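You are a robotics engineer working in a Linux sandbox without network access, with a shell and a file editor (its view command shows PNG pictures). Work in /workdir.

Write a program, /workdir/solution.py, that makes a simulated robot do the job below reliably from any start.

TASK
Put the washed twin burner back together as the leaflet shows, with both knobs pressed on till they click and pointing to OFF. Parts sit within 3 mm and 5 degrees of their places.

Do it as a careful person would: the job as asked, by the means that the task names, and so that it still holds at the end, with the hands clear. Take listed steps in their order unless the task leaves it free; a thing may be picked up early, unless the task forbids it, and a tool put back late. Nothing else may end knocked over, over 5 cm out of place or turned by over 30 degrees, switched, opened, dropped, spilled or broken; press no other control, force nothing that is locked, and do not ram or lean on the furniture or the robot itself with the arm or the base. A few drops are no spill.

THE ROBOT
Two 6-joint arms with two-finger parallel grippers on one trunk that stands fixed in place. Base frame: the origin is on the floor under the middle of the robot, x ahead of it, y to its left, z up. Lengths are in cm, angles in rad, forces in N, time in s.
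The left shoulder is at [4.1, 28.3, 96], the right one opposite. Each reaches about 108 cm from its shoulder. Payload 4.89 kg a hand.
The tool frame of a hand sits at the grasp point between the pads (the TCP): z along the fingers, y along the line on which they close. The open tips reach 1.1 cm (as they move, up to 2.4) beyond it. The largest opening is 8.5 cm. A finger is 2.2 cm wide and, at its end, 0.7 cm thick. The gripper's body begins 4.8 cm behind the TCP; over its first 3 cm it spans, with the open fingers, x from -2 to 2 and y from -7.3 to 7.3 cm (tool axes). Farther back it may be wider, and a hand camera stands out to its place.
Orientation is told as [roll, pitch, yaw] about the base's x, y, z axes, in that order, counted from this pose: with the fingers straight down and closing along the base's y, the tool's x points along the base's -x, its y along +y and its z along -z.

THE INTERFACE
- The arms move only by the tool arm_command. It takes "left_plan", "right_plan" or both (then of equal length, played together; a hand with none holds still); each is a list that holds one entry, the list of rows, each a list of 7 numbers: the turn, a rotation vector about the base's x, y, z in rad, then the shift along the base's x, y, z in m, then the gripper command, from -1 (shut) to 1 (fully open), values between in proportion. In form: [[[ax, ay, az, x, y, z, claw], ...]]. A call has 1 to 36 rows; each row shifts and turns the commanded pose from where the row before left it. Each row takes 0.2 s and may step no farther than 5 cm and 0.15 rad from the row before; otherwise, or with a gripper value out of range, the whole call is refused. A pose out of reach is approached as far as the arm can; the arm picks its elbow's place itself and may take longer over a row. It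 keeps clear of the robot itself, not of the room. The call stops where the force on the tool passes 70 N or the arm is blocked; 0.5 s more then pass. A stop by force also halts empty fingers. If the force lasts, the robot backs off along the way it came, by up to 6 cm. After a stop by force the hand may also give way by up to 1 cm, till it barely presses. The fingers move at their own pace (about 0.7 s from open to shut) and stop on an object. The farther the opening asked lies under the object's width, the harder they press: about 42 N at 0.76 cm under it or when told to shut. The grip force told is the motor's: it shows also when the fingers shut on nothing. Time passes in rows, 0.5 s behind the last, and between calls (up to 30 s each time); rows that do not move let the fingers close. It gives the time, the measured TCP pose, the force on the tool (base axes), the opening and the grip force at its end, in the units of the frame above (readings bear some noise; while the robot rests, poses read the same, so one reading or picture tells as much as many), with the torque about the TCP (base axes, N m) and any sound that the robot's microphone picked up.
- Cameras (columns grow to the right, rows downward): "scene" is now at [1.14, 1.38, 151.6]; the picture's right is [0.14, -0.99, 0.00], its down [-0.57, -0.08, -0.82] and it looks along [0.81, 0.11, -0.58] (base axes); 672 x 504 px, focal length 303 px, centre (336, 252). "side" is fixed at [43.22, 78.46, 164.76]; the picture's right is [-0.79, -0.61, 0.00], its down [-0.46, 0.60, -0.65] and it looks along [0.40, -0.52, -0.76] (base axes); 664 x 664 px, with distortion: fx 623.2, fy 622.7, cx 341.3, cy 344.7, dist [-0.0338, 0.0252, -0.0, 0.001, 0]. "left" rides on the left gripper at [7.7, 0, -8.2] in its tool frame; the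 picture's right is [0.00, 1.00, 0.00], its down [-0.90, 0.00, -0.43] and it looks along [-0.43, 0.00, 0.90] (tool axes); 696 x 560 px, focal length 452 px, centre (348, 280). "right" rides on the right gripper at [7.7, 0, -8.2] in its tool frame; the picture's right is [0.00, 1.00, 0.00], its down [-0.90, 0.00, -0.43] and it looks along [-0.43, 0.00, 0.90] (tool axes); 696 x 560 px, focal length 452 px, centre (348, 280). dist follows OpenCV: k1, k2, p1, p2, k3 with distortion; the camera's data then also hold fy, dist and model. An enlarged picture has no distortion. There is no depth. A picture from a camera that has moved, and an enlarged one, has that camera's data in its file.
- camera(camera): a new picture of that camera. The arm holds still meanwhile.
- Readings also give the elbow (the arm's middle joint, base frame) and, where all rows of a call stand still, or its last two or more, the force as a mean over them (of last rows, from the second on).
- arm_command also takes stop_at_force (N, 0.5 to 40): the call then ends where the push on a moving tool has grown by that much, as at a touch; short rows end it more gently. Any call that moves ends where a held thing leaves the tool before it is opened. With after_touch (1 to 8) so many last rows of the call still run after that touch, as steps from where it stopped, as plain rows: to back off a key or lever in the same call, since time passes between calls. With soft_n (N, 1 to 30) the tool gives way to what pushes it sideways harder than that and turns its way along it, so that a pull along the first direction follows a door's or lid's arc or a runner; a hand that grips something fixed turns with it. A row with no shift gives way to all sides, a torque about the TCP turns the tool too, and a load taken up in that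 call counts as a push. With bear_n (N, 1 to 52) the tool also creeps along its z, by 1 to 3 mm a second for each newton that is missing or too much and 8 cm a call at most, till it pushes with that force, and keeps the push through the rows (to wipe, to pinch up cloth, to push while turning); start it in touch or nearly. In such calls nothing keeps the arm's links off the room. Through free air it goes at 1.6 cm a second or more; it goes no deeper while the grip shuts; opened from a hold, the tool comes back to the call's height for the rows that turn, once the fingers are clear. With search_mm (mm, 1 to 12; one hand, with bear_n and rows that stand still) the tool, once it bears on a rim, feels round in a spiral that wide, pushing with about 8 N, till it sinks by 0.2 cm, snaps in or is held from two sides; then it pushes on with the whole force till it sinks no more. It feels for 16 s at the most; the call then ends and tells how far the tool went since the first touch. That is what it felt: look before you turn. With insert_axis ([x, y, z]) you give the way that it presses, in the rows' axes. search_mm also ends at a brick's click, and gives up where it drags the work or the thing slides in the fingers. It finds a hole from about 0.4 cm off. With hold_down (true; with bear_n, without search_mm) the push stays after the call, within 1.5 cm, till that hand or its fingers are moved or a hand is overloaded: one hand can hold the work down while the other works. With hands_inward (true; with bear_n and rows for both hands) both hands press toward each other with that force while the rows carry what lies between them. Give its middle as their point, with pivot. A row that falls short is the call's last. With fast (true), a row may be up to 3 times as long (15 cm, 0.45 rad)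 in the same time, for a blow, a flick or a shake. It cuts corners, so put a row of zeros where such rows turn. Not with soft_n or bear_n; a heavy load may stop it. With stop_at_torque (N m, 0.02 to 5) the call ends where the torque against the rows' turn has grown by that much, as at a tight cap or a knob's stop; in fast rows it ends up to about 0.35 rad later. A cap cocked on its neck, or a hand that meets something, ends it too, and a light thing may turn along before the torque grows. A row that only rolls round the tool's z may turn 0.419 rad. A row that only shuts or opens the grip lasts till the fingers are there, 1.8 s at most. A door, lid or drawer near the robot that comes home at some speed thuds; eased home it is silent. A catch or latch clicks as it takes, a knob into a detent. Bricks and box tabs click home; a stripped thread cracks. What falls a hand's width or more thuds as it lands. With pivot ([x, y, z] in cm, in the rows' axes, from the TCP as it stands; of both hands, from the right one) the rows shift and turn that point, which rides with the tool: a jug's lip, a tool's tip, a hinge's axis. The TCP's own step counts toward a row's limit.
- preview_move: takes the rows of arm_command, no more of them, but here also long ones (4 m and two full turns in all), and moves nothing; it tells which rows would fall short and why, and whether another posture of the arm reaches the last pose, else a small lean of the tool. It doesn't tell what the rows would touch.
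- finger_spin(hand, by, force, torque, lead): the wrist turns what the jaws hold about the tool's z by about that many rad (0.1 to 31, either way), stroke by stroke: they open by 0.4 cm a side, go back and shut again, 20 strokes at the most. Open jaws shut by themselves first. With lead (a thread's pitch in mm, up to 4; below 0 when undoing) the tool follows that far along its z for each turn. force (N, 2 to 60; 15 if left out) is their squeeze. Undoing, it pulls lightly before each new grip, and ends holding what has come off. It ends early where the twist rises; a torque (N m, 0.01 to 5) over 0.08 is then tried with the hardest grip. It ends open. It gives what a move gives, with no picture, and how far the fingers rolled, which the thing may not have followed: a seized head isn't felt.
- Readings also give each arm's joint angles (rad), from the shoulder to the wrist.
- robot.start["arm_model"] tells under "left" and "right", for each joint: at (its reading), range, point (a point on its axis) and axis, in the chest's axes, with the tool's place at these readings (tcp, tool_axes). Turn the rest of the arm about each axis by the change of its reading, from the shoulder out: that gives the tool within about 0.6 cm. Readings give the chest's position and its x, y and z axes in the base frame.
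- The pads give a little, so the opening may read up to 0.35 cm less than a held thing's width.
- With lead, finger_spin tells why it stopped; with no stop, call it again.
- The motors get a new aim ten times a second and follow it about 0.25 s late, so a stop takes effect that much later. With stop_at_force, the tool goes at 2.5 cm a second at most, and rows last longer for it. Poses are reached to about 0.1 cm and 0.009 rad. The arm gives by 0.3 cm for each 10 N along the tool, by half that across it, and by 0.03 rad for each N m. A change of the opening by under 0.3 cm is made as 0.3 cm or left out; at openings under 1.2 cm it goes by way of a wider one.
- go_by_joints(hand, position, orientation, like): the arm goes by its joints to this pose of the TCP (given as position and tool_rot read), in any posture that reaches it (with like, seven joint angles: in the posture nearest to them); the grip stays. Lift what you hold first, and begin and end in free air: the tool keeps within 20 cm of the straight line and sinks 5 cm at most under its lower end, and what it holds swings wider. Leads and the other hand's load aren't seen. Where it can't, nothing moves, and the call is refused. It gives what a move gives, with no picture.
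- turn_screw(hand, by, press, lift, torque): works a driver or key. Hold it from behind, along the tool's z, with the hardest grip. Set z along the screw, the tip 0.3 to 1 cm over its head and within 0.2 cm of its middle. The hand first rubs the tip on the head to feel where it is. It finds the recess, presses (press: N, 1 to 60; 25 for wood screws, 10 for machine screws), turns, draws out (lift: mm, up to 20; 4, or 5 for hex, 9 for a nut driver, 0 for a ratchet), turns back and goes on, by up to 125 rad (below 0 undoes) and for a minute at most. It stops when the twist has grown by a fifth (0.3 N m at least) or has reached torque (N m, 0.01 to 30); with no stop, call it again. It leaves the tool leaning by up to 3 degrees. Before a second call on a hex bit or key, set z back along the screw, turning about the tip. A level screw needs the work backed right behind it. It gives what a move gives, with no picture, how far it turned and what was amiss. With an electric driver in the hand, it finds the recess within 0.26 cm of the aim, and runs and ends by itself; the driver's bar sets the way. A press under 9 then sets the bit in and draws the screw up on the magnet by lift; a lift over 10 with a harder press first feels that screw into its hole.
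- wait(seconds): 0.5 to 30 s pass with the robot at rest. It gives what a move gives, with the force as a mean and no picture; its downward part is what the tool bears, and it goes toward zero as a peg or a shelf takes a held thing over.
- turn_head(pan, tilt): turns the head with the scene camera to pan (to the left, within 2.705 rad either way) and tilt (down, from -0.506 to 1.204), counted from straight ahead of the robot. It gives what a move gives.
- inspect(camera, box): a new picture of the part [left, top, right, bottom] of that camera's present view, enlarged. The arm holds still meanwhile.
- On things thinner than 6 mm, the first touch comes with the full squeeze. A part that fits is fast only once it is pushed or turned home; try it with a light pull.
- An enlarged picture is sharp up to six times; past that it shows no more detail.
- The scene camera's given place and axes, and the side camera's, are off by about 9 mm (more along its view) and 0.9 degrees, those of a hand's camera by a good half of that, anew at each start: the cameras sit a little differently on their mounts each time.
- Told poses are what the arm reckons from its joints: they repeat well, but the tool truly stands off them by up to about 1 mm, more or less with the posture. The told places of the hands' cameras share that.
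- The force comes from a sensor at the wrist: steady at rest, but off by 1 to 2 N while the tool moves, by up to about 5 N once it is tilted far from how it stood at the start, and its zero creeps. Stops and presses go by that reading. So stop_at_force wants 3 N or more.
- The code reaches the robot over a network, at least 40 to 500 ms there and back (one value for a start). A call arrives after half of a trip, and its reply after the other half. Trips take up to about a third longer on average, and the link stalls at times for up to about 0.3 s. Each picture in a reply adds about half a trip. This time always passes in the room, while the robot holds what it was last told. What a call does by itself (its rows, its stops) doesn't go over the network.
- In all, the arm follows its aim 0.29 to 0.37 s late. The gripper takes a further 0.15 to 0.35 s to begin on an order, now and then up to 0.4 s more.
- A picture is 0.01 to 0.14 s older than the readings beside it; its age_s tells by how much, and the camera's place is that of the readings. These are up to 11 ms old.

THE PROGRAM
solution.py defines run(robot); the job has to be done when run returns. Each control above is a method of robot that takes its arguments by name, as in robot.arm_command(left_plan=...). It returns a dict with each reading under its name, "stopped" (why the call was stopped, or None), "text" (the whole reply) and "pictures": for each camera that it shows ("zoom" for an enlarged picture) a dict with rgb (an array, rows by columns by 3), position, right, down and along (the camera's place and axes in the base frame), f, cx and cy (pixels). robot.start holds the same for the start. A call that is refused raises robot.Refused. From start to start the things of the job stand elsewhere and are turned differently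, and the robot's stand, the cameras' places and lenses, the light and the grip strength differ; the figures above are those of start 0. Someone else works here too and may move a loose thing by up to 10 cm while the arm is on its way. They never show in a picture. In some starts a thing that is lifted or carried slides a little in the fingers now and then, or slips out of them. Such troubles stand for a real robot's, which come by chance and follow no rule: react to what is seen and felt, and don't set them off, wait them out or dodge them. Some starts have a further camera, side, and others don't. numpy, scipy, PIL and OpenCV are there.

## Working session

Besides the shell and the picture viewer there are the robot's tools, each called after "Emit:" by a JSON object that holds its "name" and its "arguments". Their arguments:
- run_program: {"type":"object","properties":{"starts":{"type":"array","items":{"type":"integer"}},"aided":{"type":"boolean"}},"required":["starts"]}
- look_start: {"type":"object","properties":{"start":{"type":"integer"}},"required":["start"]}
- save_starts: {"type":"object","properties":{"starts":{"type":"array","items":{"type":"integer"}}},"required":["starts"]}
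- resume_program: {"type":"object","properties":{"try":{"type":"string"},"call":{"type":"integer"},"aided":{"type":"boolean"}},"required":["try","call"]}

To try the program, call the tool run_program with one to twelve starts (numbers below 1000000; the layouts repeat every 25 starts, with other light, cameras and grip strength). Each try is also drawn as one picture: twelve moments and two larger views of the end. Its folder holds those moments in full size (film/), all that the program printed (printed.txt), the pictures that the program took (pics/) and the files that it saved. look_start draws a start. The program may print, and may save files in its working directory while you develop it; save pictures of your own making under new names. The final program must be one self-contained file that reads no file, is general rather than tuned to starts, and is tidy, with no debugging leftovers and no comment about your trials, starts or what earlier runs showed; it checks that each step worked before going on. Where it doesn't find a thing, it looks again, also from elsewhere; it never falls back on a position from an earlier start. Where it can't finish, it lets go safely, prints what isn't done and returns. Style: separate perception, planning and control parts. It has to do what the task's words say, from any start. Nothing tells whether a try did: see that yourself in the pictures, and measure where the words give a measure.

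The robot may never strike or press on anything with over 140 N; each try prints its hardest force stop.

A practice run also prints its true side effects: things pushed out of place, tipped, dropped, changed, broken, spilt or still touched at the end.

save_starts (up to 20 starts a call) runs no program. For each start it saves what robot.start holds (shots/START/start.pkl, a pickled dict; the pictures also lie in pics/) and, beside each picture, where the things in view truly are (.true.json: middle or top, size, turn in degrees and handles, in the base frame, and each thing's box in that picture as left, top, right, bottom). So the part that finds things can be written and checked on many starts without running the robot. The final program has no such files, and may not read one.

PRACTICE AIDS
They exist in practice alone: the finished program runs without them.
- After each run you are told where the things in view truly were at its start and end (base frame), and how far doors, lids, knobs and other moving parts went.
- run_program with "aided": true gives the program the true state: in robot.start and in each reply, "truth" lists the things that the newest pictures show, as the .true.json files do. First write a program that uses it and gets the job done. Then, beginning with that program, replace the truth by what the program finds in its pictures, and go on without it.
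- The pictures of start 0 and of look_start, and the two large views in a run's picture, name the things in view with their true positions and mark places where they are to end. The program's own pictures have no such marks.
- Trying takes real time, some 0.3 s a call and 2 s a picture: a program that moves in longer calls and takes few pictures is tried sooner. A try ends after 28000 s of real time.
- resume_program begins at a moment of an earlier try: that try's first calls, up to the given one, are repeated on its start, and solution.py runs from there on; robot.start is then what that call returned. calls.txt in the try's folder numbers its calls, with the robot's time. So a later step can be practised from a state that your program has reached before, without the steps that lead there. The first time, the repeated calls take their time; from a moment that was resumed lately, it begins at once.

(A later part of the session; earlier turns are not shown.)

```bash
cd /workdir; sed -n 421,500p dev/src/c_perception.py; cat dev/src/d_planning.py
```

```text
            for level in np.unique(np.rint((sunk - sunk.min()) / 4.0)):
                some = shifts[np.rint((sunk - sunk.min()) / 4.0) == level]
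                base = some[np.linalg.norm(some[:, :2], axis=1).argmin()]
                scores = rough_scores(shape, pose.shifted(base), some - base, views, 0.5 * step, [self.world.burner])
                if not self.taken(pose.shifted(some[scores.argmax()])):
                    yield scores.max(), pose.shifted(some[scores.argmax()])

    def taken(self, pose):
        """Whether the part's twin is known to lie here."""
        middle = pose.apply(self.shape.middle)
        return any(thing.shape is self.shape and math.dist(thing.middle[:2], middle[:2]) < 2.0 for thing in self.others)

    def refine(self, pose):
        """The pose fitted to the pictures, and its merit: the edges' support, less what speaks against it."""
        shape, views, hiders = self.shape, self.views_of(pose.p, 4), self.others
        if not views:
            return Fit(pose, 0.0, 0)
        if abs(pose.R[2, 2]) > 0.9999:
            pose = locate(shape, pose, views, 0.5, hiders, any_turn=True).pose
        else:
            pose = fit(shape, pose, views, LOOSE, hiders, (0.25 + 0.05 * shape.radius, 0.3, 0.15), rims_only=True).pose
            pose = best_turn(shape, pose, views, hiders, any_turn=True)
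        found = examine(shape, pose, views, hiders)
        hull = found.pose.apply(shape.hull)
        astray = max(0.0, -clearance(hull, self.lowest) - 0.25, clearance(hull, self.highest) - 0.25)
        merit = 0.0 if self.taken(found.pose) else found.support - 0.5 * min(astray, 0.6)
        return Fit(self.levelled(found.pose), merit, found.seen)

    def levelled(self, pose):
        """A pose that is all but level, made level and laid on what is right under it."""
        pole = math.copysign(1.0, pose.R[2, 2]) * UP
        if pose.R[:, 2] @ pole < math.cos(0.06 if self.shape.small else 0.025):
            return pose
        twist = twist_and_swing(pose.R if pole[2] > 0 else pose.R @ UPSIDE_DOWN)[0]
        pose = Pose(about_z(twist) @ (UPRIGHT if pole[2] > 0 else UPSIDE_DOWN), pose.p)
        gap = clearance(pose.apply(self.shape.hull), self.lowest)
        return pose.raised(-gap) if abs(gap) < 0.35 else pose

    def best_of(self, places, extent, attitudes, count):
        guesses = [guess for place in places for guess in self.guesses(place, extent, attitudes)]
        return best_fit(self.refine(pose) for _, pose in sorted(guesses, key=lambda guess: -guess[0])[:count])

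    def upright_on_table(self):
        region = self.world.tabletop & (self.ground < self.world.table + 3.0)
        return self.best_of(self.likely_places(region, 4), 1.5, [UPRIGHT], 3)

    def anyhow(self, region, hints=()):
        """The best fit in the region. Round each hint, every place is tried."""
        places = self.likely_places(region, 4)
        tiles = [hint[:2] + shift[:2] for hint in hints for shift in level_shifts(8.0, 4.0)]
        fits = [self.best_of(places, 1.5, [UPRIGHT, UPSIDE_DOWN], 4), self.best_of(tiles, 3.0, [UPRIGHT, UPSIDE_DOWN], 4)]
        if best_fit(fits).support < self.CERTAIN + 0.1:
            places = places[:3] + [fits[1].pose.apply(self.shape.middle)[:2]] * bool(tiles)
            fits += [self.best_of([place], 1.5, leaning_attitudes(self.shape), 5) for place in places]
        return best_fit(fits)


def measure_load(load, view):
    """The held part's pose in the tool frame; it may have slid along the pads or turned between them."""
    tool, shape = view.tool, load.shape
    prior = leeway((0.4, 0.15, 0.3), (0.06 if shape is PAN else 0.02, 0.08, 0.04), tool.R)
    found = fit(shape, tool @ load.pose, [view], prior, reaches=(0.3, 0.2, 0.1, 0.06))
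    if found.support < 0.55:
        pads = tool @ Pose(p=(0.0, 0.0, tip_depth(view.gap) - 0.5))
        axis = np.eye(3)[0 if shape is PAN else 1]
        turned = [pads @ Pose(rotation(angle * axis)) @ pads.inverse() @ tool @ load.pose
                  for angle in np.arange(-0.3, 0.31, 0.025)]
        slides = np.array([(x, 0.0, z) for x in np.arange(-1.2, 1.21, 0.1) for z in np.arange(-0.3, 1.0, 0.15)]) @ tool.R.T
        scores = np.array([edge_scores(shape, pose, slides, [view], 0.08) for pose in turned])
        turn, slide = np.unravel_index(scores.argmax(), scores.shape)
        again = fit(shape, turned[turn].shifted(slides[slide]), [view], prior, reaches=(0.2, 0.1, 0.06))
        found = best_fit([found, again])
    return Fit(tool.inverse() @ found.pose, found.support, found.seen)

# ======================================================================================================
# Planning: reach, clearance, grasps and routes
# ======================================================================================================

SIDES = {"left": 1, "right": -1}
MAX_STRETCH = 80.6
MAX_ROLL = 2.99
WRIST_OFFSET, WRIST_LINK, WRIST_TO_TCP = 13.4, 10.0, 24.2
WRIST_HOUSING = np.vstack([circle_points(5.5 * math.sin(angle), -5.5 * math.cos(angle), 8) for angle in (0.3, 0.8, 1.3)])


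def arm_base(hand):
    return np.array([6.0, 42.0 * SIDES[hand], 96.0])


def arm_posture(hand, tool):
    """For a tool pose: the stretch from shoulder to wrist, the wrist's roll, the arm's heading and the wrist's link."""
    x, y, z = tool.p - WRIST_TO_TCP * tool.R[:, 2] - arm_base(hand)
    heading = math.atan2(y, x) + SIDES[hand] * math.asin(min(1.0, WRIST_OFFSET / math.hypot(x, y)))
    forward = np.array([math.cos(heading), math.sin(heading), 0.0])
    pitch = math.atan2(tool.R[:, 2] @ forward, -tool.R[2, 2])
    link = math.cos(pitch) * forward + math.sin(pitch) * UP
    stretch = math.hypot(x * forward[0] + y * forward[1] - WRIST_LINK * math.cos(pitch), z - WRIST_LINK * math.sin(pitch))
    return stretch, math.atan2(-link @ tool.R[:, 1], -link @ tool.R[:, 0]), heading, link


def wrist_points(hand, tool):
    """Points on the undersides of the wrist's joints."""
    _, _, heading, link = arm_posture(hand, tool)
    last = tool.p - WRIST_TO_TCP * tool.R[:, 2]
    middle, outward = last - WRIST_LINK * link, about_z(heading)[:, 1] * SIDES[hand] * WRIST_OFFSET
    return (np.array([last, middle, middle + outward / 2, middle + outward])[:, None] + WRIST_HOUSING).reshape(-1, 3)


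def within_reach(hand, tool, slack=0.0):
    """The pose, drawn level toward the shoulder as far as is needed to reach it."""
    for _ in range(5):
        excess = arm_posture(hand, tool)[0] - MAX_STRETCH - slack
        if excess <= 0.01:
            break
        inward = unit((arm_base(hand) - tool.p + WRIST_TO_TCP * tool.R[:, 2]) * (1, 1, 0))
        tool = tool.shifted(1.05 * excess * inward)
    return tool


def strain(hand, tool, slack=0.0):
    """How near a pose is to the arm's limits: small when easy, infinite when out of reach."""
    stretch, roll = arm_posture(hand, tool)[:2]
    if stretch > MAX_STRETCH + slack or abs(roll) > MAX_ROLL:
        return math.inf
    return 0.15 * max(0.0, stretch - 77.0) + 2.5 * max(0.0, abs(roll) - 2.7) + 0.05 * abs(roll)


def ahead(tool):
    """The level direction from the fingers toward the hand's camera."""
    return unit(tool.R[:, 0] * (1, 1, 0))


class Terrain:
    """The height of everything on the table, widened by a tight, a safe and a wide margin; smaller ones if bold.

    In front of the table's edge there is room below its top.
    """

    def __init__(self, world, *without, bold=False):
        heights = np.maximum(world.heights(*without), (world.table + world.clutter).astype(np.float32))
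        reached = np.maximum.accumulate(cv2.dilate(world.tabletop.astype(np.uint8), TABLE_GRID.disc(2.0)), axis=0) > 0
        heights[~reached & reached[-1]] -= 20.0
        self.tight, self.safe, self.wide = (cv2.dilate(heights, TABLE_GRID.disc(margin))
                                            for margin in ((0.2, 0.3, 0.8) if bold else (0.45, 0.8, 1.5)))
        self.headroom = 0.05 if bold else 0.4
        self.failures = world.failures

    def misgiving(self, tool):
        """A cost for tool poses like those at which a step has failed."""
        return sum(1.5 for failed in self.failures
                   if math.dist(failed.p, tool.p) < 2.5 and np.linalg.norm(failed.R - tool.R) < 0.4)


class Hand:
    """Points on the gripper at one opening, and on what it holds, in the tool frame."""

    def __init__(self, gap, load=None):
        boxes = [finger_boxes(gap, side) for side in (-1, 1)]
        self.fingers = np.vstack([box_surface(*box, 0.8) for finger in boxes for box in finger[:2]])
        self.body = np.vstack([box_surface(*box, 1.2) for box in boxes[0][2:] + boxes[1][2:] + body_boxes(gap)])
        self.load = load.pose.apply(load.shape.hull) if load else np.zeros((0, 3))

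    def everything(self, hand, tool):
        return np.vstack([tool.apply(np.vstack([self.fingers, self.body, self.load])), wrist_points(hand, tool)])

    def crowding(self, hand, tool, terrain):
        """How near the gripper and the wrist come to their surroundings: infinite where they would touch them."""
        fingers, body = tool.apply(self.fingers), np.vstack([tool.apply(self.body), wrist_points(hand, tool)])
        if clearance(body, terrain.safe) < terrain.headroom or clearance(fingers, terrain.tight) < -0.12:
            return math.inf
        return 0.6 * np.clip(1.5 - clearance(body, terrain.wide), 0, 2.5) + 0.5 * (clearance(fingers, terrain.wide) < -0.12)


@functools.lru_cache(maxsize=None)
def empty_hand(gap):
    return Hand(gap)


@dataclass
class Grasp:
    """The tool's pose in the part's frame, the width between the pads and the opening to come and go with."""
    tool: Pose
    width: float
    opening: float
    cost: float

    def effort(self, hand, tool, terrain, limit=math.inf):
        """The cost of having the hand here in this grasp; infinite if that is not possible or not under the limit."""
        cost = strain(hand, tool) + 6.0 * tool.R[2, 1] ** 2 + terrain.misgiving(tool)
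        if cost < limit:
            cost += strain(hand, tool.raised(LIFT - 1.0), slack=0.4) - strain(hand, tool)
        if cost < limit and abs(tool.R[2, 1]) < 0.5 and tool.R[2, 2] < -0.2:
            return cost + max(empty_hand(gap).crowding(hand, tool, terrain) for gap in (self.opening, self.width))
        return math.inf


def pinch(spot, azimuth, tilt, width, spare, cost):
    """The grasp whose pads cover the upright line through the spot, their lowest corner at the spot's height."""
    axes = tool_axes(azimuth, tilt)
    low_side = 1 if tilt < 0 else -1
    beyond = max(0.3, FINGER_HALF_WIDTH - 1.4 * abs(tilt), 0.45 * abs(tilt))
    corner = np.array(spot) + low_side * beyond * ahead(Pose(axes))
    tcp = corner - axes @ (low_side * FINGER_HALF_WIDTH, 0.0, tip_depth(width))
    return Grasp(Pose(axes, tcp), width, width + spare, cost)


def grasp_table():
    """The ways to hold each part for seating it. A tilt of 0.45 lets the hand's camera look straight down."""
    tilts = {tilt: abs(tilt - 0.45) + 5.0 * (tilt - 0.45) ** 2 for tilt in (0, 0.15, 0.3, 0.38, 0.45, 0.52, 0.6, 0.68, 0.76)}
    table = {
        PAN: [pinch((0, side * 7.3, 1.45), 0.0, tilt, 0.2, 1.5, 8.0 * tilt) for side in (-1, 1) for tilt in (0, 0.12, 0.24)],
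        STAND: [pinch((5.7, 0, 3.2), azimuth, side * tilt, 0.6, 2.0, cost + extra)
                for azimuth, side, extra in ((0.0, 1, 0.0), (math.pi, -1, 1.2)) for tilt, cost in tilts.items()],
        KNOB: [pinch((0, 0, 0.18), base + offset, tilt, 3.6, 1.6, cost + 0.1 * abs(offset))
               for base in (0.0, math.pi) for offset in np.linspace(-1.0, 1.0, 15) for tilt, cost in tilts.items()],
    }
    for size, radius in RADII.items():
        clear_of_eye = [base + offset for base in (0.0, math.pi) for offset in np.linspace(-0.7, 0.7, 9)]
        for shape, height, azimuths in ((HEADS[size], 0.7, clear_of_eye), (RINGS[size], 0.18, [0]), (CAPS[size], 0.6, [0])):
            table[shape] = [pinch((0, 0, height), azimuth, tilt, 2 * radius, 1.6, cost)
                            for azimuth in azimuths for tilt, cost in tilts.items()]
    return table


GRASPS = grasp_table()
LIFT = 6.0


@dataclass
class Transfer:
    """One pick and place, with the tool's pose at either end. Unless direct, it leaves the part on the table."""
    hand: str
    grasp: Grasp
    pick: Pose
    place: Pose
    cost: float
    direct: bool = False


def cheapest(transfers):
    return min((t for t in transfers if t and t.cost < math.inf), key=lambda t: t.cost, default=None)


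def stances(shape, pose, terrain, keys=None):
    """For each hand and grasp that can hold the part at this pose, the easiest tool pose: (cost, tool)."""
    found = {}
    for hand, i in itertools.product(SIDES, range(len(GRASPS[shape]))) if keys is None else keys:
        least = math.inf
        for angle in shape.turns():
            tool = pose.turned(angle) @ GRASPS[shape][i].tool
            cost = GRASPS[shape][i].effort(hand, tool, terrain, least)
            if cost < least:
                least, found[hand, i] = cost, (cost, tool)
    return found


def link_stances(shape, picks, places):
    return cheapest(Transfer(hand, GRASPS[shape][i], picks[hand, i][1], places[hand, i][1],
                             GRASPS[shape][i].cost + picks[hand, i][0] + places[hand, i][0])
                    for hand, i in picks if (hand, i) in places)


def free_spots(world, part, terrain, count=8, apart=7.0, least_room=0.8):
    """Places on the bare table, near the burner and well apart, with room round them for the part."""
    bare = world.tabletop & (terrain.tight < world.table + 0.2)
    room = cv2.distanceTransform(bare.astype(np.uint8), cv2.DIST_L2, 5) * TABLE_GRID.pitch - part.shape.radius
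    handy = world.burner.pose.p[:2] * (0.75, 0.5)
    merit = np.where(room > least_room, np.minimum(room, 4.0) - 0.08 * np.linalg.norm(TABLE_GRID.xy - handy, axis=2), -np.inf)
    return TABLE_GRID.peaks(merit, count, apart)


def plan_relay(world, part, picks, places, terrain):
    """A transfer to a spot on the table from which a second one leads to the goal."""
    shape, options = part.shape, []
    keys = {key for found in (picks, places)
            for key in sorted(found, key=lambda k: found[k][0] + GRASPS[shape][k[1]].cost)[:40]}
    yaws = np.arange(0, 2 * math.pi / shape.symmetry, math.pi / 6) if shape.keyed else [0.0]
    for (x, y), yaw in itertools.product(free_spots(world, part, terrain), yaws):
        between = stances(shape, Pose.level(x, y, world.table, yaw), terrain, keys)
        first, second = link_stances(shape, picks, between), link_stances(shape, between, places)
        if first and second:
            options.append(dataclasses.replace(first, cost=5.0 + first.cost + second.cost))
    return cheapest(options)


def rough_picks(part, terrain):
    """Ways to take a small part across its level diameter, whichever way up it lies: the easiest at each slant."""
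    hull, axis, width = part.pose.apply(part.shape.hull), part.pose.R[:, 2], 2 * part.shape.waist.outer
    deepest, found = min(0.8, part.middle[2] - hull[:, 2].min() - 0.18), {}
    for azimuth in math.atan2(axis[1], axis[0]) + np.arange(36) * math.pi / 18:
        across = about_z(azimuth)[:, 1]
        if abs(across @ axis) > 0.2 or np.ptp(hull @ across) > width + 0.15 + 2.0 * abs(across @ axis):
            continue
        for hand, tilt, depth in itertools.product(SIDES, np.arange(-0.75, 1.1, 0.15), {deepest, min(deepest, 0.25)}):
            grasp = pinch(part.middle - depth * UP, azimuth, tilt, width, 1.6, deepest - depth + 2.0 * abs(across @ axis))
            cost = grasp.cost + grasp.effort(hand, grasp.tool, terrain)
            key = hand, round(math.atan2(axis @ grasp.tool.R[:, 0], axis @ grasp.tool.R[:, 2]) / 0.15)
            held = dataclasses.replace(grasp, tool=part.pose.inverse() @ grasp.tool)
            found[key] = cheapest([found.get(key), Transfer(hand, held, grasp.tool, grasp.tool, cost)])
    return [transfer for transfer in found.values() if transfer]


def releases(part, grasp):
    """The best ways to let go of a roughly held part: (cost, the tool's tilt, its height over the table).

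    Best is a lean from which the part drops upright. Failing that, it is set down the way it lay.
    """
    shape, load, righting, keeping = part.shape, Thing(part.shape, grasp.tool.inverse()), [], []
    gripper = Hand(grasp.width, load)
    tipping = math.atan2(shape.waist.outer, shape.skin[:, 2].mean() - shape.waist.bottom)
    for tilt in np.arange(-1.15, 1.36, 0.1):
        tool = Pose(tool_axes(0.0, tilt))
        height = max(-tool.apply(gripper.load)[:, 2].min(), 0.1 - tool.apply(gripper.fingers)[:, 2].min())
        lean = (tool @ load.pose).lean
        if lean < tipping - 0.12:
            risk = 2.0 * lean + 12.0 * max(0.0, lean - tipping + 0.4) + 0.5 * tilt ** 2
            righting += [(risk + 1.2 * fall, tilt, height + fall) for fall in (0.0, 0.7, 1.4, 2.1)]
        keeping.append((16.0 + 5.0 * abs(lean - part.pose.lean) + abs(tilt - 0.45), tilt, height))
    return sorted(righting)[:14] + [min(keeping)]


def plan_righting(world, part, terrain):
    """A transfer that leaves an overturned or badly placed small part upright on the table."""
    options = [(pick.cost + cost, pick, tilt, height)
               for pick in rough_picks(part, terrain) for cost, tilt, height in releases(part, pick.grasp)]
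    spots, best = free_spots(world, part, terrain, count=14, apart=10.0, least_room=2.0), None
    for (cost, pick, tilt, height), (rank, spot) in itertools.product(sorted(options, key=lambda o: o[0]), enumerate(spots)):
        cost += 20.0 + 0.1 * rank
        for azimuth in np.arange(24) * math.pi / 12 if best is None or cost + 0.3 < best.cost else []:
            axes = tool_axes(azimuth, tilt)
            tool = Pose(axes, np.append(spot - (axes @ pick.grasp.tool.local(part.shape.middle))[:2], world.table + height))
            effort = pick.grasp.effort(pick.hand, tool, terrain)
            best = cheapest([best, dataclasses.replace(pick, place=tool, cost=cost + effort)])
    return best


def plan_transfer(world, part, goal):
    """The transfer that takes the part to the goal, or else the first of several; None if there is no way."""
    shape = part.shape
    for bold in (False, True):
        terrain = Terrain(world, part, bold=bold)
        picks = stances(shape, part.pose, terrain) if part.pose.lean < (0.45 if shape.small else 1.0) else {}
        places = stances(shape, goal, terrain) if picks else {}
        transfer = link_stances(shape, picks, places)
        if transfer:
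            return dataclasses.replace(transfer, direct=True)
        transfer = plan_relay(world, part, picks, places, terrain) if places else None
        transfer = transfer or (plan_righting(world, part, terrain) if shape.small else None)
        if transfer:
            return transfer
    return None


def plan_early_move(world, steps):
    """A part that the steps before its own would put out of reach, and a transfer to open table; else None."""
    later = copy.copy(world)
    for step in steps:
        seated = [Thing(seat.shape, world.burner.pose @ seat.place) for seat in step]
        for part, goal in itertools.product(world.parts, seated):
            if part.shape is goal.shape and not stances(part.shape, part.pose, Terrain(later, part)):
                terrain, bold = Terrain(world, part), Terrain(world, part, bold=True)
                picks = stances(part.shape, part.pose, terrain) or stances(part.shape, part.pose, bold)
                transfer = plan_relay(world, part, picks, stances(part.shape, goal.pose, terrain), terrain)
                if transfer:
                    return part, transfer
        later.parts = [part for part in later.parts if all(part.shape is not seat.shape for seat in step)] + seated
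    return None


def interpolate(hand, start, end, step=2.5, turn=0.13):
    """Poses from start (left out) to end, turning the way that keeps the wrist in its range."""
    ends = []
    for tool in (start, end):
        twist, swing = twist_and_swing(tool.R @ FINGERS_DOWN)
        _, roll, heading, _ = arm_posture(hand, tool)
        ends.append(np.array([*tool.p, heading + roll + wrap(twist - heading - roll), *swing]))
    change = ends[1] - ends[0]
    count = max(1, math.ceil(max(np.linalg.norm(change[:3]) / step, np.linalg.norm(change[3:]) / turn)))
    samples = [ends[0] + change * (i + 1) / count for i in range(count)]
    return [Pose(about_z(s[3]) @ rotation(s[4:]) @ FINGERS_DOWN, s[:3]) for s in samples]


def terraced(heights):
    """The heights, raised to a few levels that climb to the highest one and come down from it."""
    levels = np.minimum(np.maximum.accumulate(heights), np.maximum.accumulate(heights[::-1])[::-1])
    for level in sorted(set(levels), reverse=True):
        if level in levels:
            levels[(levels < level) & (levels > level - 2.0)] = level
    return levels


def plan_route(hand, start, end, gripper, terrain, floor, margin):
    """Poses that lead to the end, above the floor only where something has to be cleared; None if there is no way."""
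    def at(tool, height):
        return within_reach(hand, tool.raised(height - tool.p[2]), slack=0.4)

    inward, best = np.array([min(start.p[0], end.p[0]), 0.0, 0.0]), (math.inf, None, None)
    for detour in [[]] + [[Pose(tool.R, tool.p * (0, 1, 1) + inward - (back, 0, 0))] for tool in (start, end) for back in (0, 10)]:
        corners = [start] + detour + [end]
        way = [start] + [tool for a, b in zip(corners, corners[1:]) for tool in interpolate(hand, a, b)]
        levels = np.full(len(way), floor)
        for _ in range(4):
            lack = np.array([margin - clearance(gripper.everything(hand, at(*entry)), terrain.wide) for entry in zip(way, levels)])
            if lack.max() < 0.05:
                best = min(best, (levels.max() + 4.0 * len(detour), way, levels), key=lambda option: option[0])
                break
            levels = terraced(levels + np.maximum(lack, 0.0))
        if best[0] < max(start.p[2], end.p[2]) + 5.0:
            break
    _, way, levels = best
    if way is None:
        return None
    poses = [start]
    for here, onward, level in zip(way, way[1:], np.maximum(levels[:-1], levels[1:])):
        if abs(poses[-1].p[2] - level) > 0.05:
            poses += poses[-1:] + interpolate(hand, poses[-1], at(here, level)) + [at(here, level)]
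        poses.append(at(onward, level))
    return poses[1:] + poses[-1:] + interpolate(hand, poses[-1], end)


def seated_tool(goal, load, planned):
    """The tool pose, as near the planned one as the part's symmetry allows, that puts the held part at the goal."""
    turn = (goal.inverse() @ planned @ load.pose).yaw
    if load.shape.keyed:
        turn -= wrap(turn, 2 * math.pi / load.shape.symmetry)
    return goal.turned(turn) @ load.pose.inverse()


def viewpoint(hand, target, distance, roll, tilt):
    """A tool pose from which the hand's camera sees the target, with about this roll of the wrist."""
    offset = target - arm_base(hand)
    azimuth = math.atan2(offset[1], offset[0]) + 0.17 * SIDES[hand] + roll
    for _ in range(3):
        axes = tool_axes(azimuth, tilt)
        tool = within_reach(hand, Pose(axes, target - axes @ (CAMERA_PLACE + distance * CAMERA_AXIS)))
        azimuth += wrap(roll - arm_posture(hand, tool)[1])
    return tool
```

```bash
cd /workdir; cat dev/src/e_control.py
```

```text
# ======================================================================================================
# Control
# ======================================================================================================

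# Stations of the left hand's camera, mirrored for the right one: shift of the target, distance, wrist roll, tool tilt.
FIRST_STATIONS = [((0, 8, 0), 50, 0.0, 0.1), ((10, 0, 0), 50, 0.0, 0.1), ((-5, 20, 0), 50, 0.0, 0.3)]
BURNER_STATIONS = [((-5, 5, -7), 50, 0.0, 0.1), ((-8, 4, 0), 36, -1.4, 0.3), ((0, 0, 0), 38, -2.7, 0.5),
                   ((-3, 8, 0), 21, -2.5, 0.6), ((-8, 4, 0), 30, 1.2, 0.2), ((2, 8, 0), 32, 2.7, 0.45)]
SIDE_STATIONS = [((8, 42, -7), 44, 2.6, 0.45), ((-18, 40, -7), 42, 0.0, 0.4)]
WIDE_STATIONS = [((-20, 10, -7), 42, 0.5, 0.35), ((-15, 45, -7), 42, 2.0, 0.4), ((15, 48, -7), 42, 2.6, 0.6),
                 ((20, 22, -7), 42, 2.6, 0.45), ((18, 5, -7), 42, 1.0, 0.55), ((-2, 28, -7), 42, 1.0, 0.3)]
ROUND_STATIONS = [(2.7, 0.7), (2.3, 0.2), (0.7, 0.25)]


class Mishap(Exception):
    """A step did not go as planned; the scene has to be looked at again."""


class Slip(Mishap):
    """The held part has left the fingers."""


class GivingUp(Exception):
    """The job cannot be finished."""


class Arm:
    """Motion, grip and camera of one arm."""

    def __init__(self, robot, hand):
        self.robot, self.hand, self.reading = robot, hand, robot.start
        self.claw, self.load, self.least_gap, self.parked, self.sounds = 1.0, None, 0.0, False, []
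        self.camera = Camera(robot.start["pictures"][hand], self.tool)
        self.aim = self.tool

    @property
    def tool(self):
        axes = Rotation.from_euler("xyz", self.reading[f"{self.hand}_tool_rot"]).as_matrix() @ FINGERS_DOWN
        return Pose(axes, self.reading[f"{self.hand}_position"])

    @property
    def gap(self):
        return self.reading[f"{self.hand}_finger_gap"]

    def follow(self, poses, **guard):
        """Goes through the poses, one a row. Returns why the arm stopped early, or None."""
        self.parked = False
        for first in range(0, len(poses), 36):
            chunk = poses[first:first + 36]
            steps = [b.step_from(a) for a, b in zip([self.aim] + chunk, chunk)]
            rows = [[*map(float, step[3:]), *map(float, step[:3] / 100), self.claw] for step in steps]
            try:
                self.reading = self.robot.arm_command(**{f"{self.hand}_plan": [rows]}, **guard)
            except self.robot.Refused as refusal:
                raise Mishap(f"the {self.hand} arm refused a move ({refusal})") from refusal
            stopped = self.reading["stopped"]
            self.aim = self.tool if stopped or "bear_n" in guard else chunk[-1]
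            self.sounds += [line for line in self.reading["text"].splitlines() if "heard" in line]
            if self.load and (self.gap < self.least_gap or "left the tool" in (stopped or "")):
                name, self.load = self.load.shape.name, None
                raise Slip(f"the {name} slipped out of the fingers")
            if stopped:
                return stopped
        return None

    def fly(self, poses):
        """Goes through the poses in free air."""
        stopped = self.follow(poses + poses[-1:])
        if stopped or np.linalg.norm(self.tool.p - poses[-1].p) > 0.7:
            self.aim = self.tool
            raise Mishap(f"the {self.hand} arm did not get through ({stopped})")
        if len(poses) > 6:
            drift = self.tool.step_from(self.aim)
            self.aim = self.aim.nudged(drift * (0.3 if np.linalg.norm(drift[:3]) < 0.18 else 0.8))

    def go(self, *corners):
        """Goes straight from corner to corner, pausing at each."""
        poses = [self.aim]
        for corner in corners:
            leg = interpolate(self.hand, poses[-1], corner, 2.5 if self.load else 4.0)
            poses += [within_reach(self.hand, tool, slack=0.6) for tool in leg[:-1]] + [corner, corner]
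        self.fly(poses[1:-1])

    def settle(self, tool):
        """Goes to the pose and takes out the error at the middle of the load; by hops, as the arm ignores tiny steps."""
        self.go(tool)
        for _ in range(4):
            error = (tool.apply(self.load.middle) - self.tool.apply(self.load.middle)) * (1, 1, 0)
            if np.linalg.norm(error) < 0.035:
                break
            self.go(self.aim.raised(0.5), self.aim.shifted(0.7 * error))

    def feel_down(self, height, force=5.0):
        """Sinks to this height, slowly at the end, unless it meets something. Returns what is left of the way."""
        depth = max(0.05, self.tool.p[2] - height)
        brisk = max(0.0, depth - 2.6)
        depths = list(np.linspace(0, brisk, int(math.ceil(brisk / 0.5)) + 1)[1:])
        depths += list(np.linspace(brisk, depth, int(math.ceil((depth - brisk) / 0.2)) + 1)[1:])
        self.follow([self.aim.raised(-d) for d in depths], stop_at_force=force)
        return self.tool.p[2] - height

    def feel_round(self):
        """Bearing on a rim, feels round in a spiral until the load sinks in."""
        self.follow([self.aim] * 4, bear_n=8.0, search_mm=4.0, insert_axis=[0.0, 0.0, -1.0])

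    def set_gap(self, gap):
        self.claw = float(np.clip(2 * gap / FULL_GAP - 1, -1.0, 1.0))
        self.follow([self.aim] * 4)

    def let_go(self, opening):
        self.load = None
        self.set_gap(opening)
        self.go(self.tool.raised(1.5), within_reach(self.hand, self.tool.raised(LIFT)))

    def look(self):
        return View(self.robot.camera(camera=self.hand)["pictures"][self.hand], self.camera, self.gap)

    def park(self):
        if not self.parked:
            rest = Pose(FINGERS_DOWN, (52.0, 50.0 * SIDES[self.hand], 110.0))
            self.go(within_reach(self.hand, self.tool.raised(max(0.0, 103.0 - self.tool.p[2]))), rest)
            self.parked = True


class Assembly:
    """The job: survey the table, then bring the parts to their seats in the leaflet's order."""
    ATTEMPTS, SEARCHES = 9, 45

    def __init__(self, robot):
        self.arms = {hand: Arm(robot, hand) for hand in SIDES}
        self.world = World()
        self.steps = leaflet_steps()
        self.seats = [seat for step in self.steps for seat in step]
        self.burner_seen_by = {}
        self.lost, self.searches, self.inspection_due = [], 0, False

    # ---- moving about

    def use(self, hand):
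        """The arm, with the other one out of its way."""
        for other in self.arms.values():
            if other.hand != hand:
                other.park()
        return self.arms[hand]

    def arm_near(self, place):
        """The arm on that side; near the middle, the one that is at work already."""
        return self.use(max(SIDES, key=lambda hand: SIDES[hand] * place[1] - 16.0 * self.arms[hand].parked))

    def travel(self, arm, end):
        """Goes to the pose, or as low over it as is safe.

        A load is carried low, so that it cannot fall far; a wide one higher, as it may droop in the fingers.
        """
        terrain, margin = Terrain(self.world), 2.0 if not arm.load else 1.2 if arm.load.shape.small else 2.5
        gripper = Hand(arm.gap if arm.load else FULL_GAP * (arm.claw + 1) / 2, arm.load)
        for _ in range(2):
            end = within_reach(arm.hand, end, slack=0.4)
            end = end.raised(max(0.0, margin - 0.4 - clearance(gripper.everything(arm.hand, end), terrain.safe)))
        floor = (min if arm.load else max)(arm.aim.p[2], end.p[2])
        route = plan_route(arm.hand, arm.aim, end, gripper, terrain, floor, margin)
        if route is None:
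            raise Mishap("there is no clear way")
        arm.fly(route)

    # ---- looking

    def look_from(self, arm, target, stations):
        """The views from those of the stations that the arm gets to: (shift of the target, distance, roll, tilt)."""
        views = []
        for shift, distance, roll, tilt in stations:
            side = SIDES[arm.hand]
            tool = viewpoint(arm.hand, target + np.multiply(shift, (1, side, 1)), distance, roll * side, tilt)
            arm.claw = 1.0
            with contextlib.suppress(Mishap):
                if self.world.tabletop.any():
                    self.travel(arm, tool)
                else:
                    arm.go(tool)
                views.append(arm.look())
        return views

    def look_round(self, arm, place, distance):
        """Views of a place from three sides."""
        target = np.append(place[:2], self.world.heights()[TABLE_GRID.cells(place)] + 1.0)
        way = math.copysign(1.0, arm_posture(arm.hand, arm.tool)[1]) * SIDES[arm.hand]
        return self.look_from(arm, target, [((0, 0, 0), distance, way * roll, tilt) for roll, tilt in ROUND_STATIONS])

    def look_everywhere(self):
        return [view for hand in SIDES for view in self.look_from(self.use(hand), self.world.burner.pose.p, WIDE_STATIONS)]

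    def discover_burner(self):
        for station, hand in itertools.product(FIRST_STATIONS, SIDES):
            views = self.look_from(self.use(hand), np.array([85.0, 8.0, self.world.table]), [station])
            found = find_burner(views, self.world.table)
            if found.support > 0.65:
                return Thing(BURNER, found.pose)
        raise GivingUp("the burner cannot be found")

    def survey(self):
        """Finds the burner, calibrates both cameras on it, and finds the parts and what else is on the table."""
        world, views = self.world, []
        world.burner = self.discover_burner()
        for hand in SIDES:
            arm, centre = self.use(hand), world.burner.pose.p
            own = self.look_from(arm, centre, BURNER_STATIONS)
            found = calibrate(arm.camera, own, world.burner.pose)
            if found.support < 0.6:
                own += self.look_from(arm, centre + (-3.0, 0.0, 4.0), BURNER_STATIONS)
                found = calibrate(arm.camera, own, world.burner.pose)
            world.burner.pose = self.burner_seen_by[hand] = found.pose
            world.table = np.mean([pose.p[2] for pose in self.burner_seen_by.values()]) - BURNER_HEIGHT
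            learn_colours(arm.camera, own, world)
            views += own + self.look_from(arm, centre, SIDE_STATIONS)
        if self.find_parts(views):
            self.lost = [(shape, world.burner.pose.p) for shape in self.find_parts(views + self.look_everywhere())]

    def find_parts(self, views):
        """Maps the table and the parts on it. Returns the shapes that it did not find."""
        world, missing = self.world, []
        world.parts = []
        map_table(world, views)
        for seat in self.seats:
            found = Search(seat.shape, views, world).upright_on_table()
            if found.support > Search.CONVINCING:
                world.parts.append(Thing(seat.shape, found.pose))
            else:
                missing.append(seat.shape)
        map_table(world, views)
        return missing

    def lose(self, part, near):
        """Forgets where a part is, and notes where to look for it first."""
        self.world.parts = [other for other in self.world.parts if other is not part]
        for seat in self.seats:
            if seat.part is part:
                seat.part = None
        self.lost.append((part.shape, near))

    def seek(self, shape, near):
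        """Looks for a part whose place is not known: round the last known one first, then everywhere."""
        world, arm = self.world, self.arm_near(near)
        views = latest = self.look_round(arm, near, 30.0)
        self.follow_burner(arm, latest)
        found = Search(shape, views, world).anyhow(TABLE_GRID.within(near, 15.0), [near])
        if found.support < Search.PLAUSIBLE:
            self.review(arm, latest)
            views = views + self.look_everywhere()
            found = Search(shape, views, world).anyhow(world.tabletop, [near])
        if found.support < Search.CERTAIN and found.seen:
            near, arm = found.pose.p, self.arm_near(found.pose.p)
            latest = self.look_round(arm, near, 21.0)
            found = Search(shape, views + latest, world).anyhow(TABLE_GRID.within(near, 10.0), [near])
        if found.support < Search.PLAUSIBLE:
            return False
        part = Thing(shape, found.pose)
        self.review(arm, latest, part)
        world.parts.append(part)
        for seat in self.seats:
            if not seat.part and seat.holds(part, self.burner_seen_by[arm.hand]):
                seat.part = part
        return True

    def find_lost(self):
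        missed = []
        while self.lost:
            shape, near = self.lost.pop(0)
            self.searches += 1
            if self.searches > self.SEARCHES or missed.count(shape) == 2:
                raise GivingUp(f"the {shape.name} cannot be found")
            if not self.seek(shape, near):
                missed.append(shape)
                self.lost.append((shape, near))

    def follow_burner(self, arm, views):
        """Notes where the burner is, with the parts in their seats, should it have been pushed."""
        world, known = self.world, self.burner_seen_by[arm.hand]
        found = fit(BURNER, known, views, upright(), world.parts) if views else Fit(known, 1.0, 0)
        if found.seen > 250 and found.support < 0.45:
            found = fit(BURNER, find_burner(views, world.table).pose, views, upright(3.0))
        if found.seen > 250 and found.support > 0.45 and np.linalg.norm(found.pose.p - known.p) > 0.25:
            move = Pose.level(*found.pose.p[:2], known.p[2], found.pose.yaw) @ known.inverse()
            self.burner_seen_by = {hand: move @ pose for hand, pose in self.burner_seen_by.items()}
            for thing in [world.burner] + [seat.part for seat in self.seats if seat.part]:
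                thing.pose = move @ thing.pose

    def review(self, arm, views, *newly_found):
        """Checks the known parts that show in these views; those that are not where they were count as lost."""
        for part in self.world.parts[::-1] if views else []:
            others = self.world.things(part) + list(newly_found)
            if in_sight(part, views, others):
                guess = locate(part.shape, part.pose.raised(self.height_bias(arm.hand)), views, 0.5, others).pose
                found = examine(part.shape, guess, views, others)
                seats = [seat for seat in self.seats if seat.part is part]
                if found.support < Search.PLAUSIBLE or not all(
                        seat.holds(Thing(part.shape, found.pose), self.burner_seen_by[arm.hand]) for seat in seats):
                    print(f"Looking again: the {part.shape.name} is not as it was.")
                    self.lose(part, part.middle)

    def inspect(self):
        """Checks the burner and what sits on it, half by half."""
        self.inspection_due = False
        for x, _ in WELLS.values():
            place = self.world.burner.pose.apply((0.8 * x, -1.0, 0.0))
            arm = self.arm_near(place)
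            views = self.look_round(arm, place, 30.0)
            self.follow_burner(arm, views)
            self.review(arm, views)
        self.find_lost()

    def height_bias(self, hand):
        """How much higher this arm takes things to be than the two arms do on average."""
        return self.burner_seen_by[hand].p[2] - BURNER_HEIGHT - self.world.table

    def check_load(self, arm, view):
        found = measure_load(arm.load, view)
        if found.support < 0.3:
            raise Mishap(f"the {arm.load.shape.name} is not in the hand as it should be")
        arm.load.pose = found.pose

    def sight_seat(self, arm, seat, view):
        """The burner's pose and the pose in which the held part enters its seat, from the picture that shows the part."""
        burner, held = self.burner_seen_by[arm.hand], Thing(seat.shape, view.tool @ arm.load.pose)
        if seat.guide:
            guide = seat.guide.part
            guess = Pose.level(*(burner @ seat.guide.place).p, guide.pose.yaw)
            found = locate(guide.shape, guess, [view], 0.5, self.world.things(guide) + [held])
            entry = Pose.level(*found.pose.p[:2], (burner @ seat.place).p[2], (burner @ seat.place).yaw)
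        else:
            guide = self.world.burner
            found = fit(BURNER, burner, [view], leeway((0.3, 0.3, 0.03), (0.001, 0.001, 0.002)), self.world.parts + [held])
            burner, entry = found.pose, found.pose @ seat.place
        if found.support < 0.3:
            self.inspection_due = True
            raise Mishap(f"the {guide.shape.name} is not where it was")
        return burner, entry

    # ---- handling parts

    def pick(self, arm, part, transfer):
        shape, grasp, others = part.shape, transfer.grasp, self.world.things(part)
        arm.claw = 2 * grasp.opening / FULL_GAP - 1
        self.travel(arm, transfer.pick.raised(LIFT))
        above = locate(shape, part.pose.raised(self.height_bias(arm.hand)), [arm.look()], 1.5, others)
        if above.support < 0.4:
            raise Mishap(f"the {shape.name} is not where it was")
        turn = wrap(above.pose.yaw - part.pose.yaw) if shape.keyed and part.pose.lean < 0.45 else 0.0
        tool = Pose(about_z(turn), above.pose.apply(shape.middle)) @ transfer.pick.shifted(-part.middle)
        arm.go(within_reach(arm.hand, tool.raised(arm.tool.p[2] - tool.p[2] - 0.3), slack=0.6), tool.raised(LIFT - 1.0))
        if arm.feel_down(tool.p[2]) > 0.3:
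            raise Mishap(f"the fingers met something over the {shape.name}")
        close = locate(shape, above.pose, [arm.look()], 0.6, others)
        if close.support < 0.25 or np.linalg.norm(close.pose.p - above.pose.p) > 0.45:
            raise Mishap(f"the {shape.name} has moved")
        arm.set_gap(0.0)
        if arm.gap < 0.1 or abs(arm.gap - grasp.width) > 0.45:
            raise Mishap(f"the {shape.name} is not between the fingers")
        arm.load, arm.least_gap = Thing(shape, arm.tool.inverse() @ close.pose), max(0.1, arm.gap - 0.8)
        self.world.parts.remove(part)

    def set_down(self, arm, tool, opening):
        self.travel(arm, tool)
        arm.feel_down(tool.p[2] + self.height_bias(arm.hand) - 0.1)
        arm.let_go(opening)

    def insert(self, arm, tool):
        """Lowers the held part into its seat, where the tool is to end at this pose."""
        held = (tool @ arm.load.pose).apply(arm.load.shape.hull)
        arm.settle(tool.raised(0.3 - clearance(held, Terrain(self.world).tight)))
        arm.sounds.clear()
        enough = 1.15 if arm.load.shape is KNOB else 0.3
        if arm.feel_down(tool.p[2]) > enough:
            arm.feel_round()
            if arm.tool.p[2] - tool.p[2] > enough:
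                raise Mishap(f"the {arm.load.shape.name} does not go down")
        if arm.load.shape is KNOB:
            arm.feel_down(tool.p[2] - 1.4, force=32.0)
            arm.go(arm.aim.raised(tool.p[2] - arm.aim.p[2]))
            if not any("snap" in sound or "click" in sound for sound in arm.sounds):
                raise Mishap("the knob did not click")

    def centre(self, arm, place):
        """Slides the part, which is down in its seat, to the middle of the play that it has there."""
        error = (place.p - arm.tool.apply(arm.load.pose.p)) * (1, 1, 0)
        if np.linalg.norm(error) > 0.1:
            arm.follow([arm.aim.shifted(error)] * 2, stop_at_force=5.0)

    def put_in_seat(self, arm, transfer, seat):
        shape = seat.shape
        stand_off = min(7.0, 2 * shape.waist.outer) * ahead(transfer.place)
        self.travel(arm, transfer.place.raised(2.4).shifted(-stand_off))
        view = arm.look()
        self.check_load(arm, view)
        burner, entry = self.sight_seat(arm, seat, view)
        self.travel(arm, seated_tool(entry, arm.load, transfer.place))
        self.check_load(arm, arm.look())
        self.insert(arm, seated_tool(entry, arm.load, transfer.place))
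        if shape is not KNOB:
            self.centre(arm, burner @ seat.place)
        released = arm.tool @ arm.load.pose
        arm.let_go(transfer.grasp.opening)
        found = fit(shape, Pose.level(*released.p[:2], entry.p[2], released.yaw), [arm.look()],
                    leeway((0.5, 0.5, 0.2), (0.04, 0.04, 0.1)), self.world.things())
        if found.support < 0.4 or not seat.holds(Thing(shape, found.pose), burner):
            raise Mishap(f"the {shape.name} does not sit right")
        seat.part = Thing(shape, Pose.level(*found.pose.p[:2], entry.p[2] - self.height_bias(arm.hand), found.pose.yaw))
        self.world.parts.append(seat.part)

    def carry_out(self, part, transfer, seat=None):
        """One transfer. Unless it ends with the part in its seat, the part is looked for afresh."""
        arm, at_work = self.use(transfer.hand), transfer.pick
        try:
            self.pick(arm, part, transfer)
            at_work = transfer.place
            if transfer.direct:
                self.put_in_seat(arm, transfer, seat)
                return
            self.set_down(arm, transfer.place, transfer.grasp.opening)
        except Mishap as mishap:
            print(f"Looking again: {mishap}.")
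            if not isinstance(mishap, Slip):
                self.world.failures.append(at_work)
            self.clear_hand(arm, transfer)
        self.lose(part, part.middle if part in self.world.parts else (arm.tool @ transfer.grasp.tool.inverse()).p)
        self.find_lost()

    def clear_hand(self, arm, transfer):
        """Puts back what the hand still holds, and draws the open fingers out."""
        if arm.load:
            with contextlib.suppress(Mishap):
                self.set_down(arm, transfer.pick, transfer.grasp.opening)
                return
        with contextlib.suppress(Mishap):
            arm.let_go(transfer.grasp.opening)

    # ---- the order of work

    def open_seats(self):
        """The empty seats of the first step that is not done."""
        return next(filter(None, ([seat for seat in step if not seat.part] for step in self.steps)), [])

    def choose(self, seats):
        """The part, its transfer and its seat to begin with, from the easiest pairing of parts and seats."""
        loose = [part for part in self.world.parts if all(seat.part is not part for seat in self.seats)]
        if seats[0].shape is not seats[-1].shape:
            seats = seats[:1]
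        options = []
        for parts in itertools.permutations([part for part in loose if part.shape is seats[0].shape], len(seats)):
            goals = [self.world.burner.pose @ seat.place for seat in seats]
            plans = [plan_transfer(self.world, part, goal) for part, goal in zip(parts, goals)]
            effort = sum((plan.cost if plan else 100.0) + 0.03 * np.linalg.norm(part.pose.p - goal.p)
                         for part, plan, goal in zip(parts, plans, goals))
            options += [(effort, -part.pose.p[2], part, plan, seat) for part, plan, seat in zip(parts, plans, seats) if plan]
        if not options:
            raise GivingUp(f"there is no {seats[0].shape.name} that the hands can take")
        return min(options, key=lambda option: option[:2])[2:]

    def run(self):
        self.survey()
        self.find_lost()
        for _ in range(3):
            early = plan_early_move(self.world, self.steps)
            if not early:
                break
            self.carry_out(*early)
        while self.open_seats():
            part, transfer, seat = self.choose(self.open_seats())
            seat.attempts += 1
            if seat.attempts > self.ATTEMPTS:
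                raise GivingUp(f"the {seat.shape.name} does not get into its place")
            self.carry_out(part, transfer, seat)
            if self.inspection_due or not self.open_seats():
                self.inspect()


def run(robot):
    job = Assembly(robot)
    try:
        job.run()
        print("The burner is assembled.")
    except (GivingUp, Mishap) as reason:
        print(f"Stopped: {reason}. Not in place: {', '.join(seat.shape.name for seat in job.seats if not seat.part)}.")
    for arm in job.arms.values():
        with contextlib.suppress(Mishap):
            arm.park()
```

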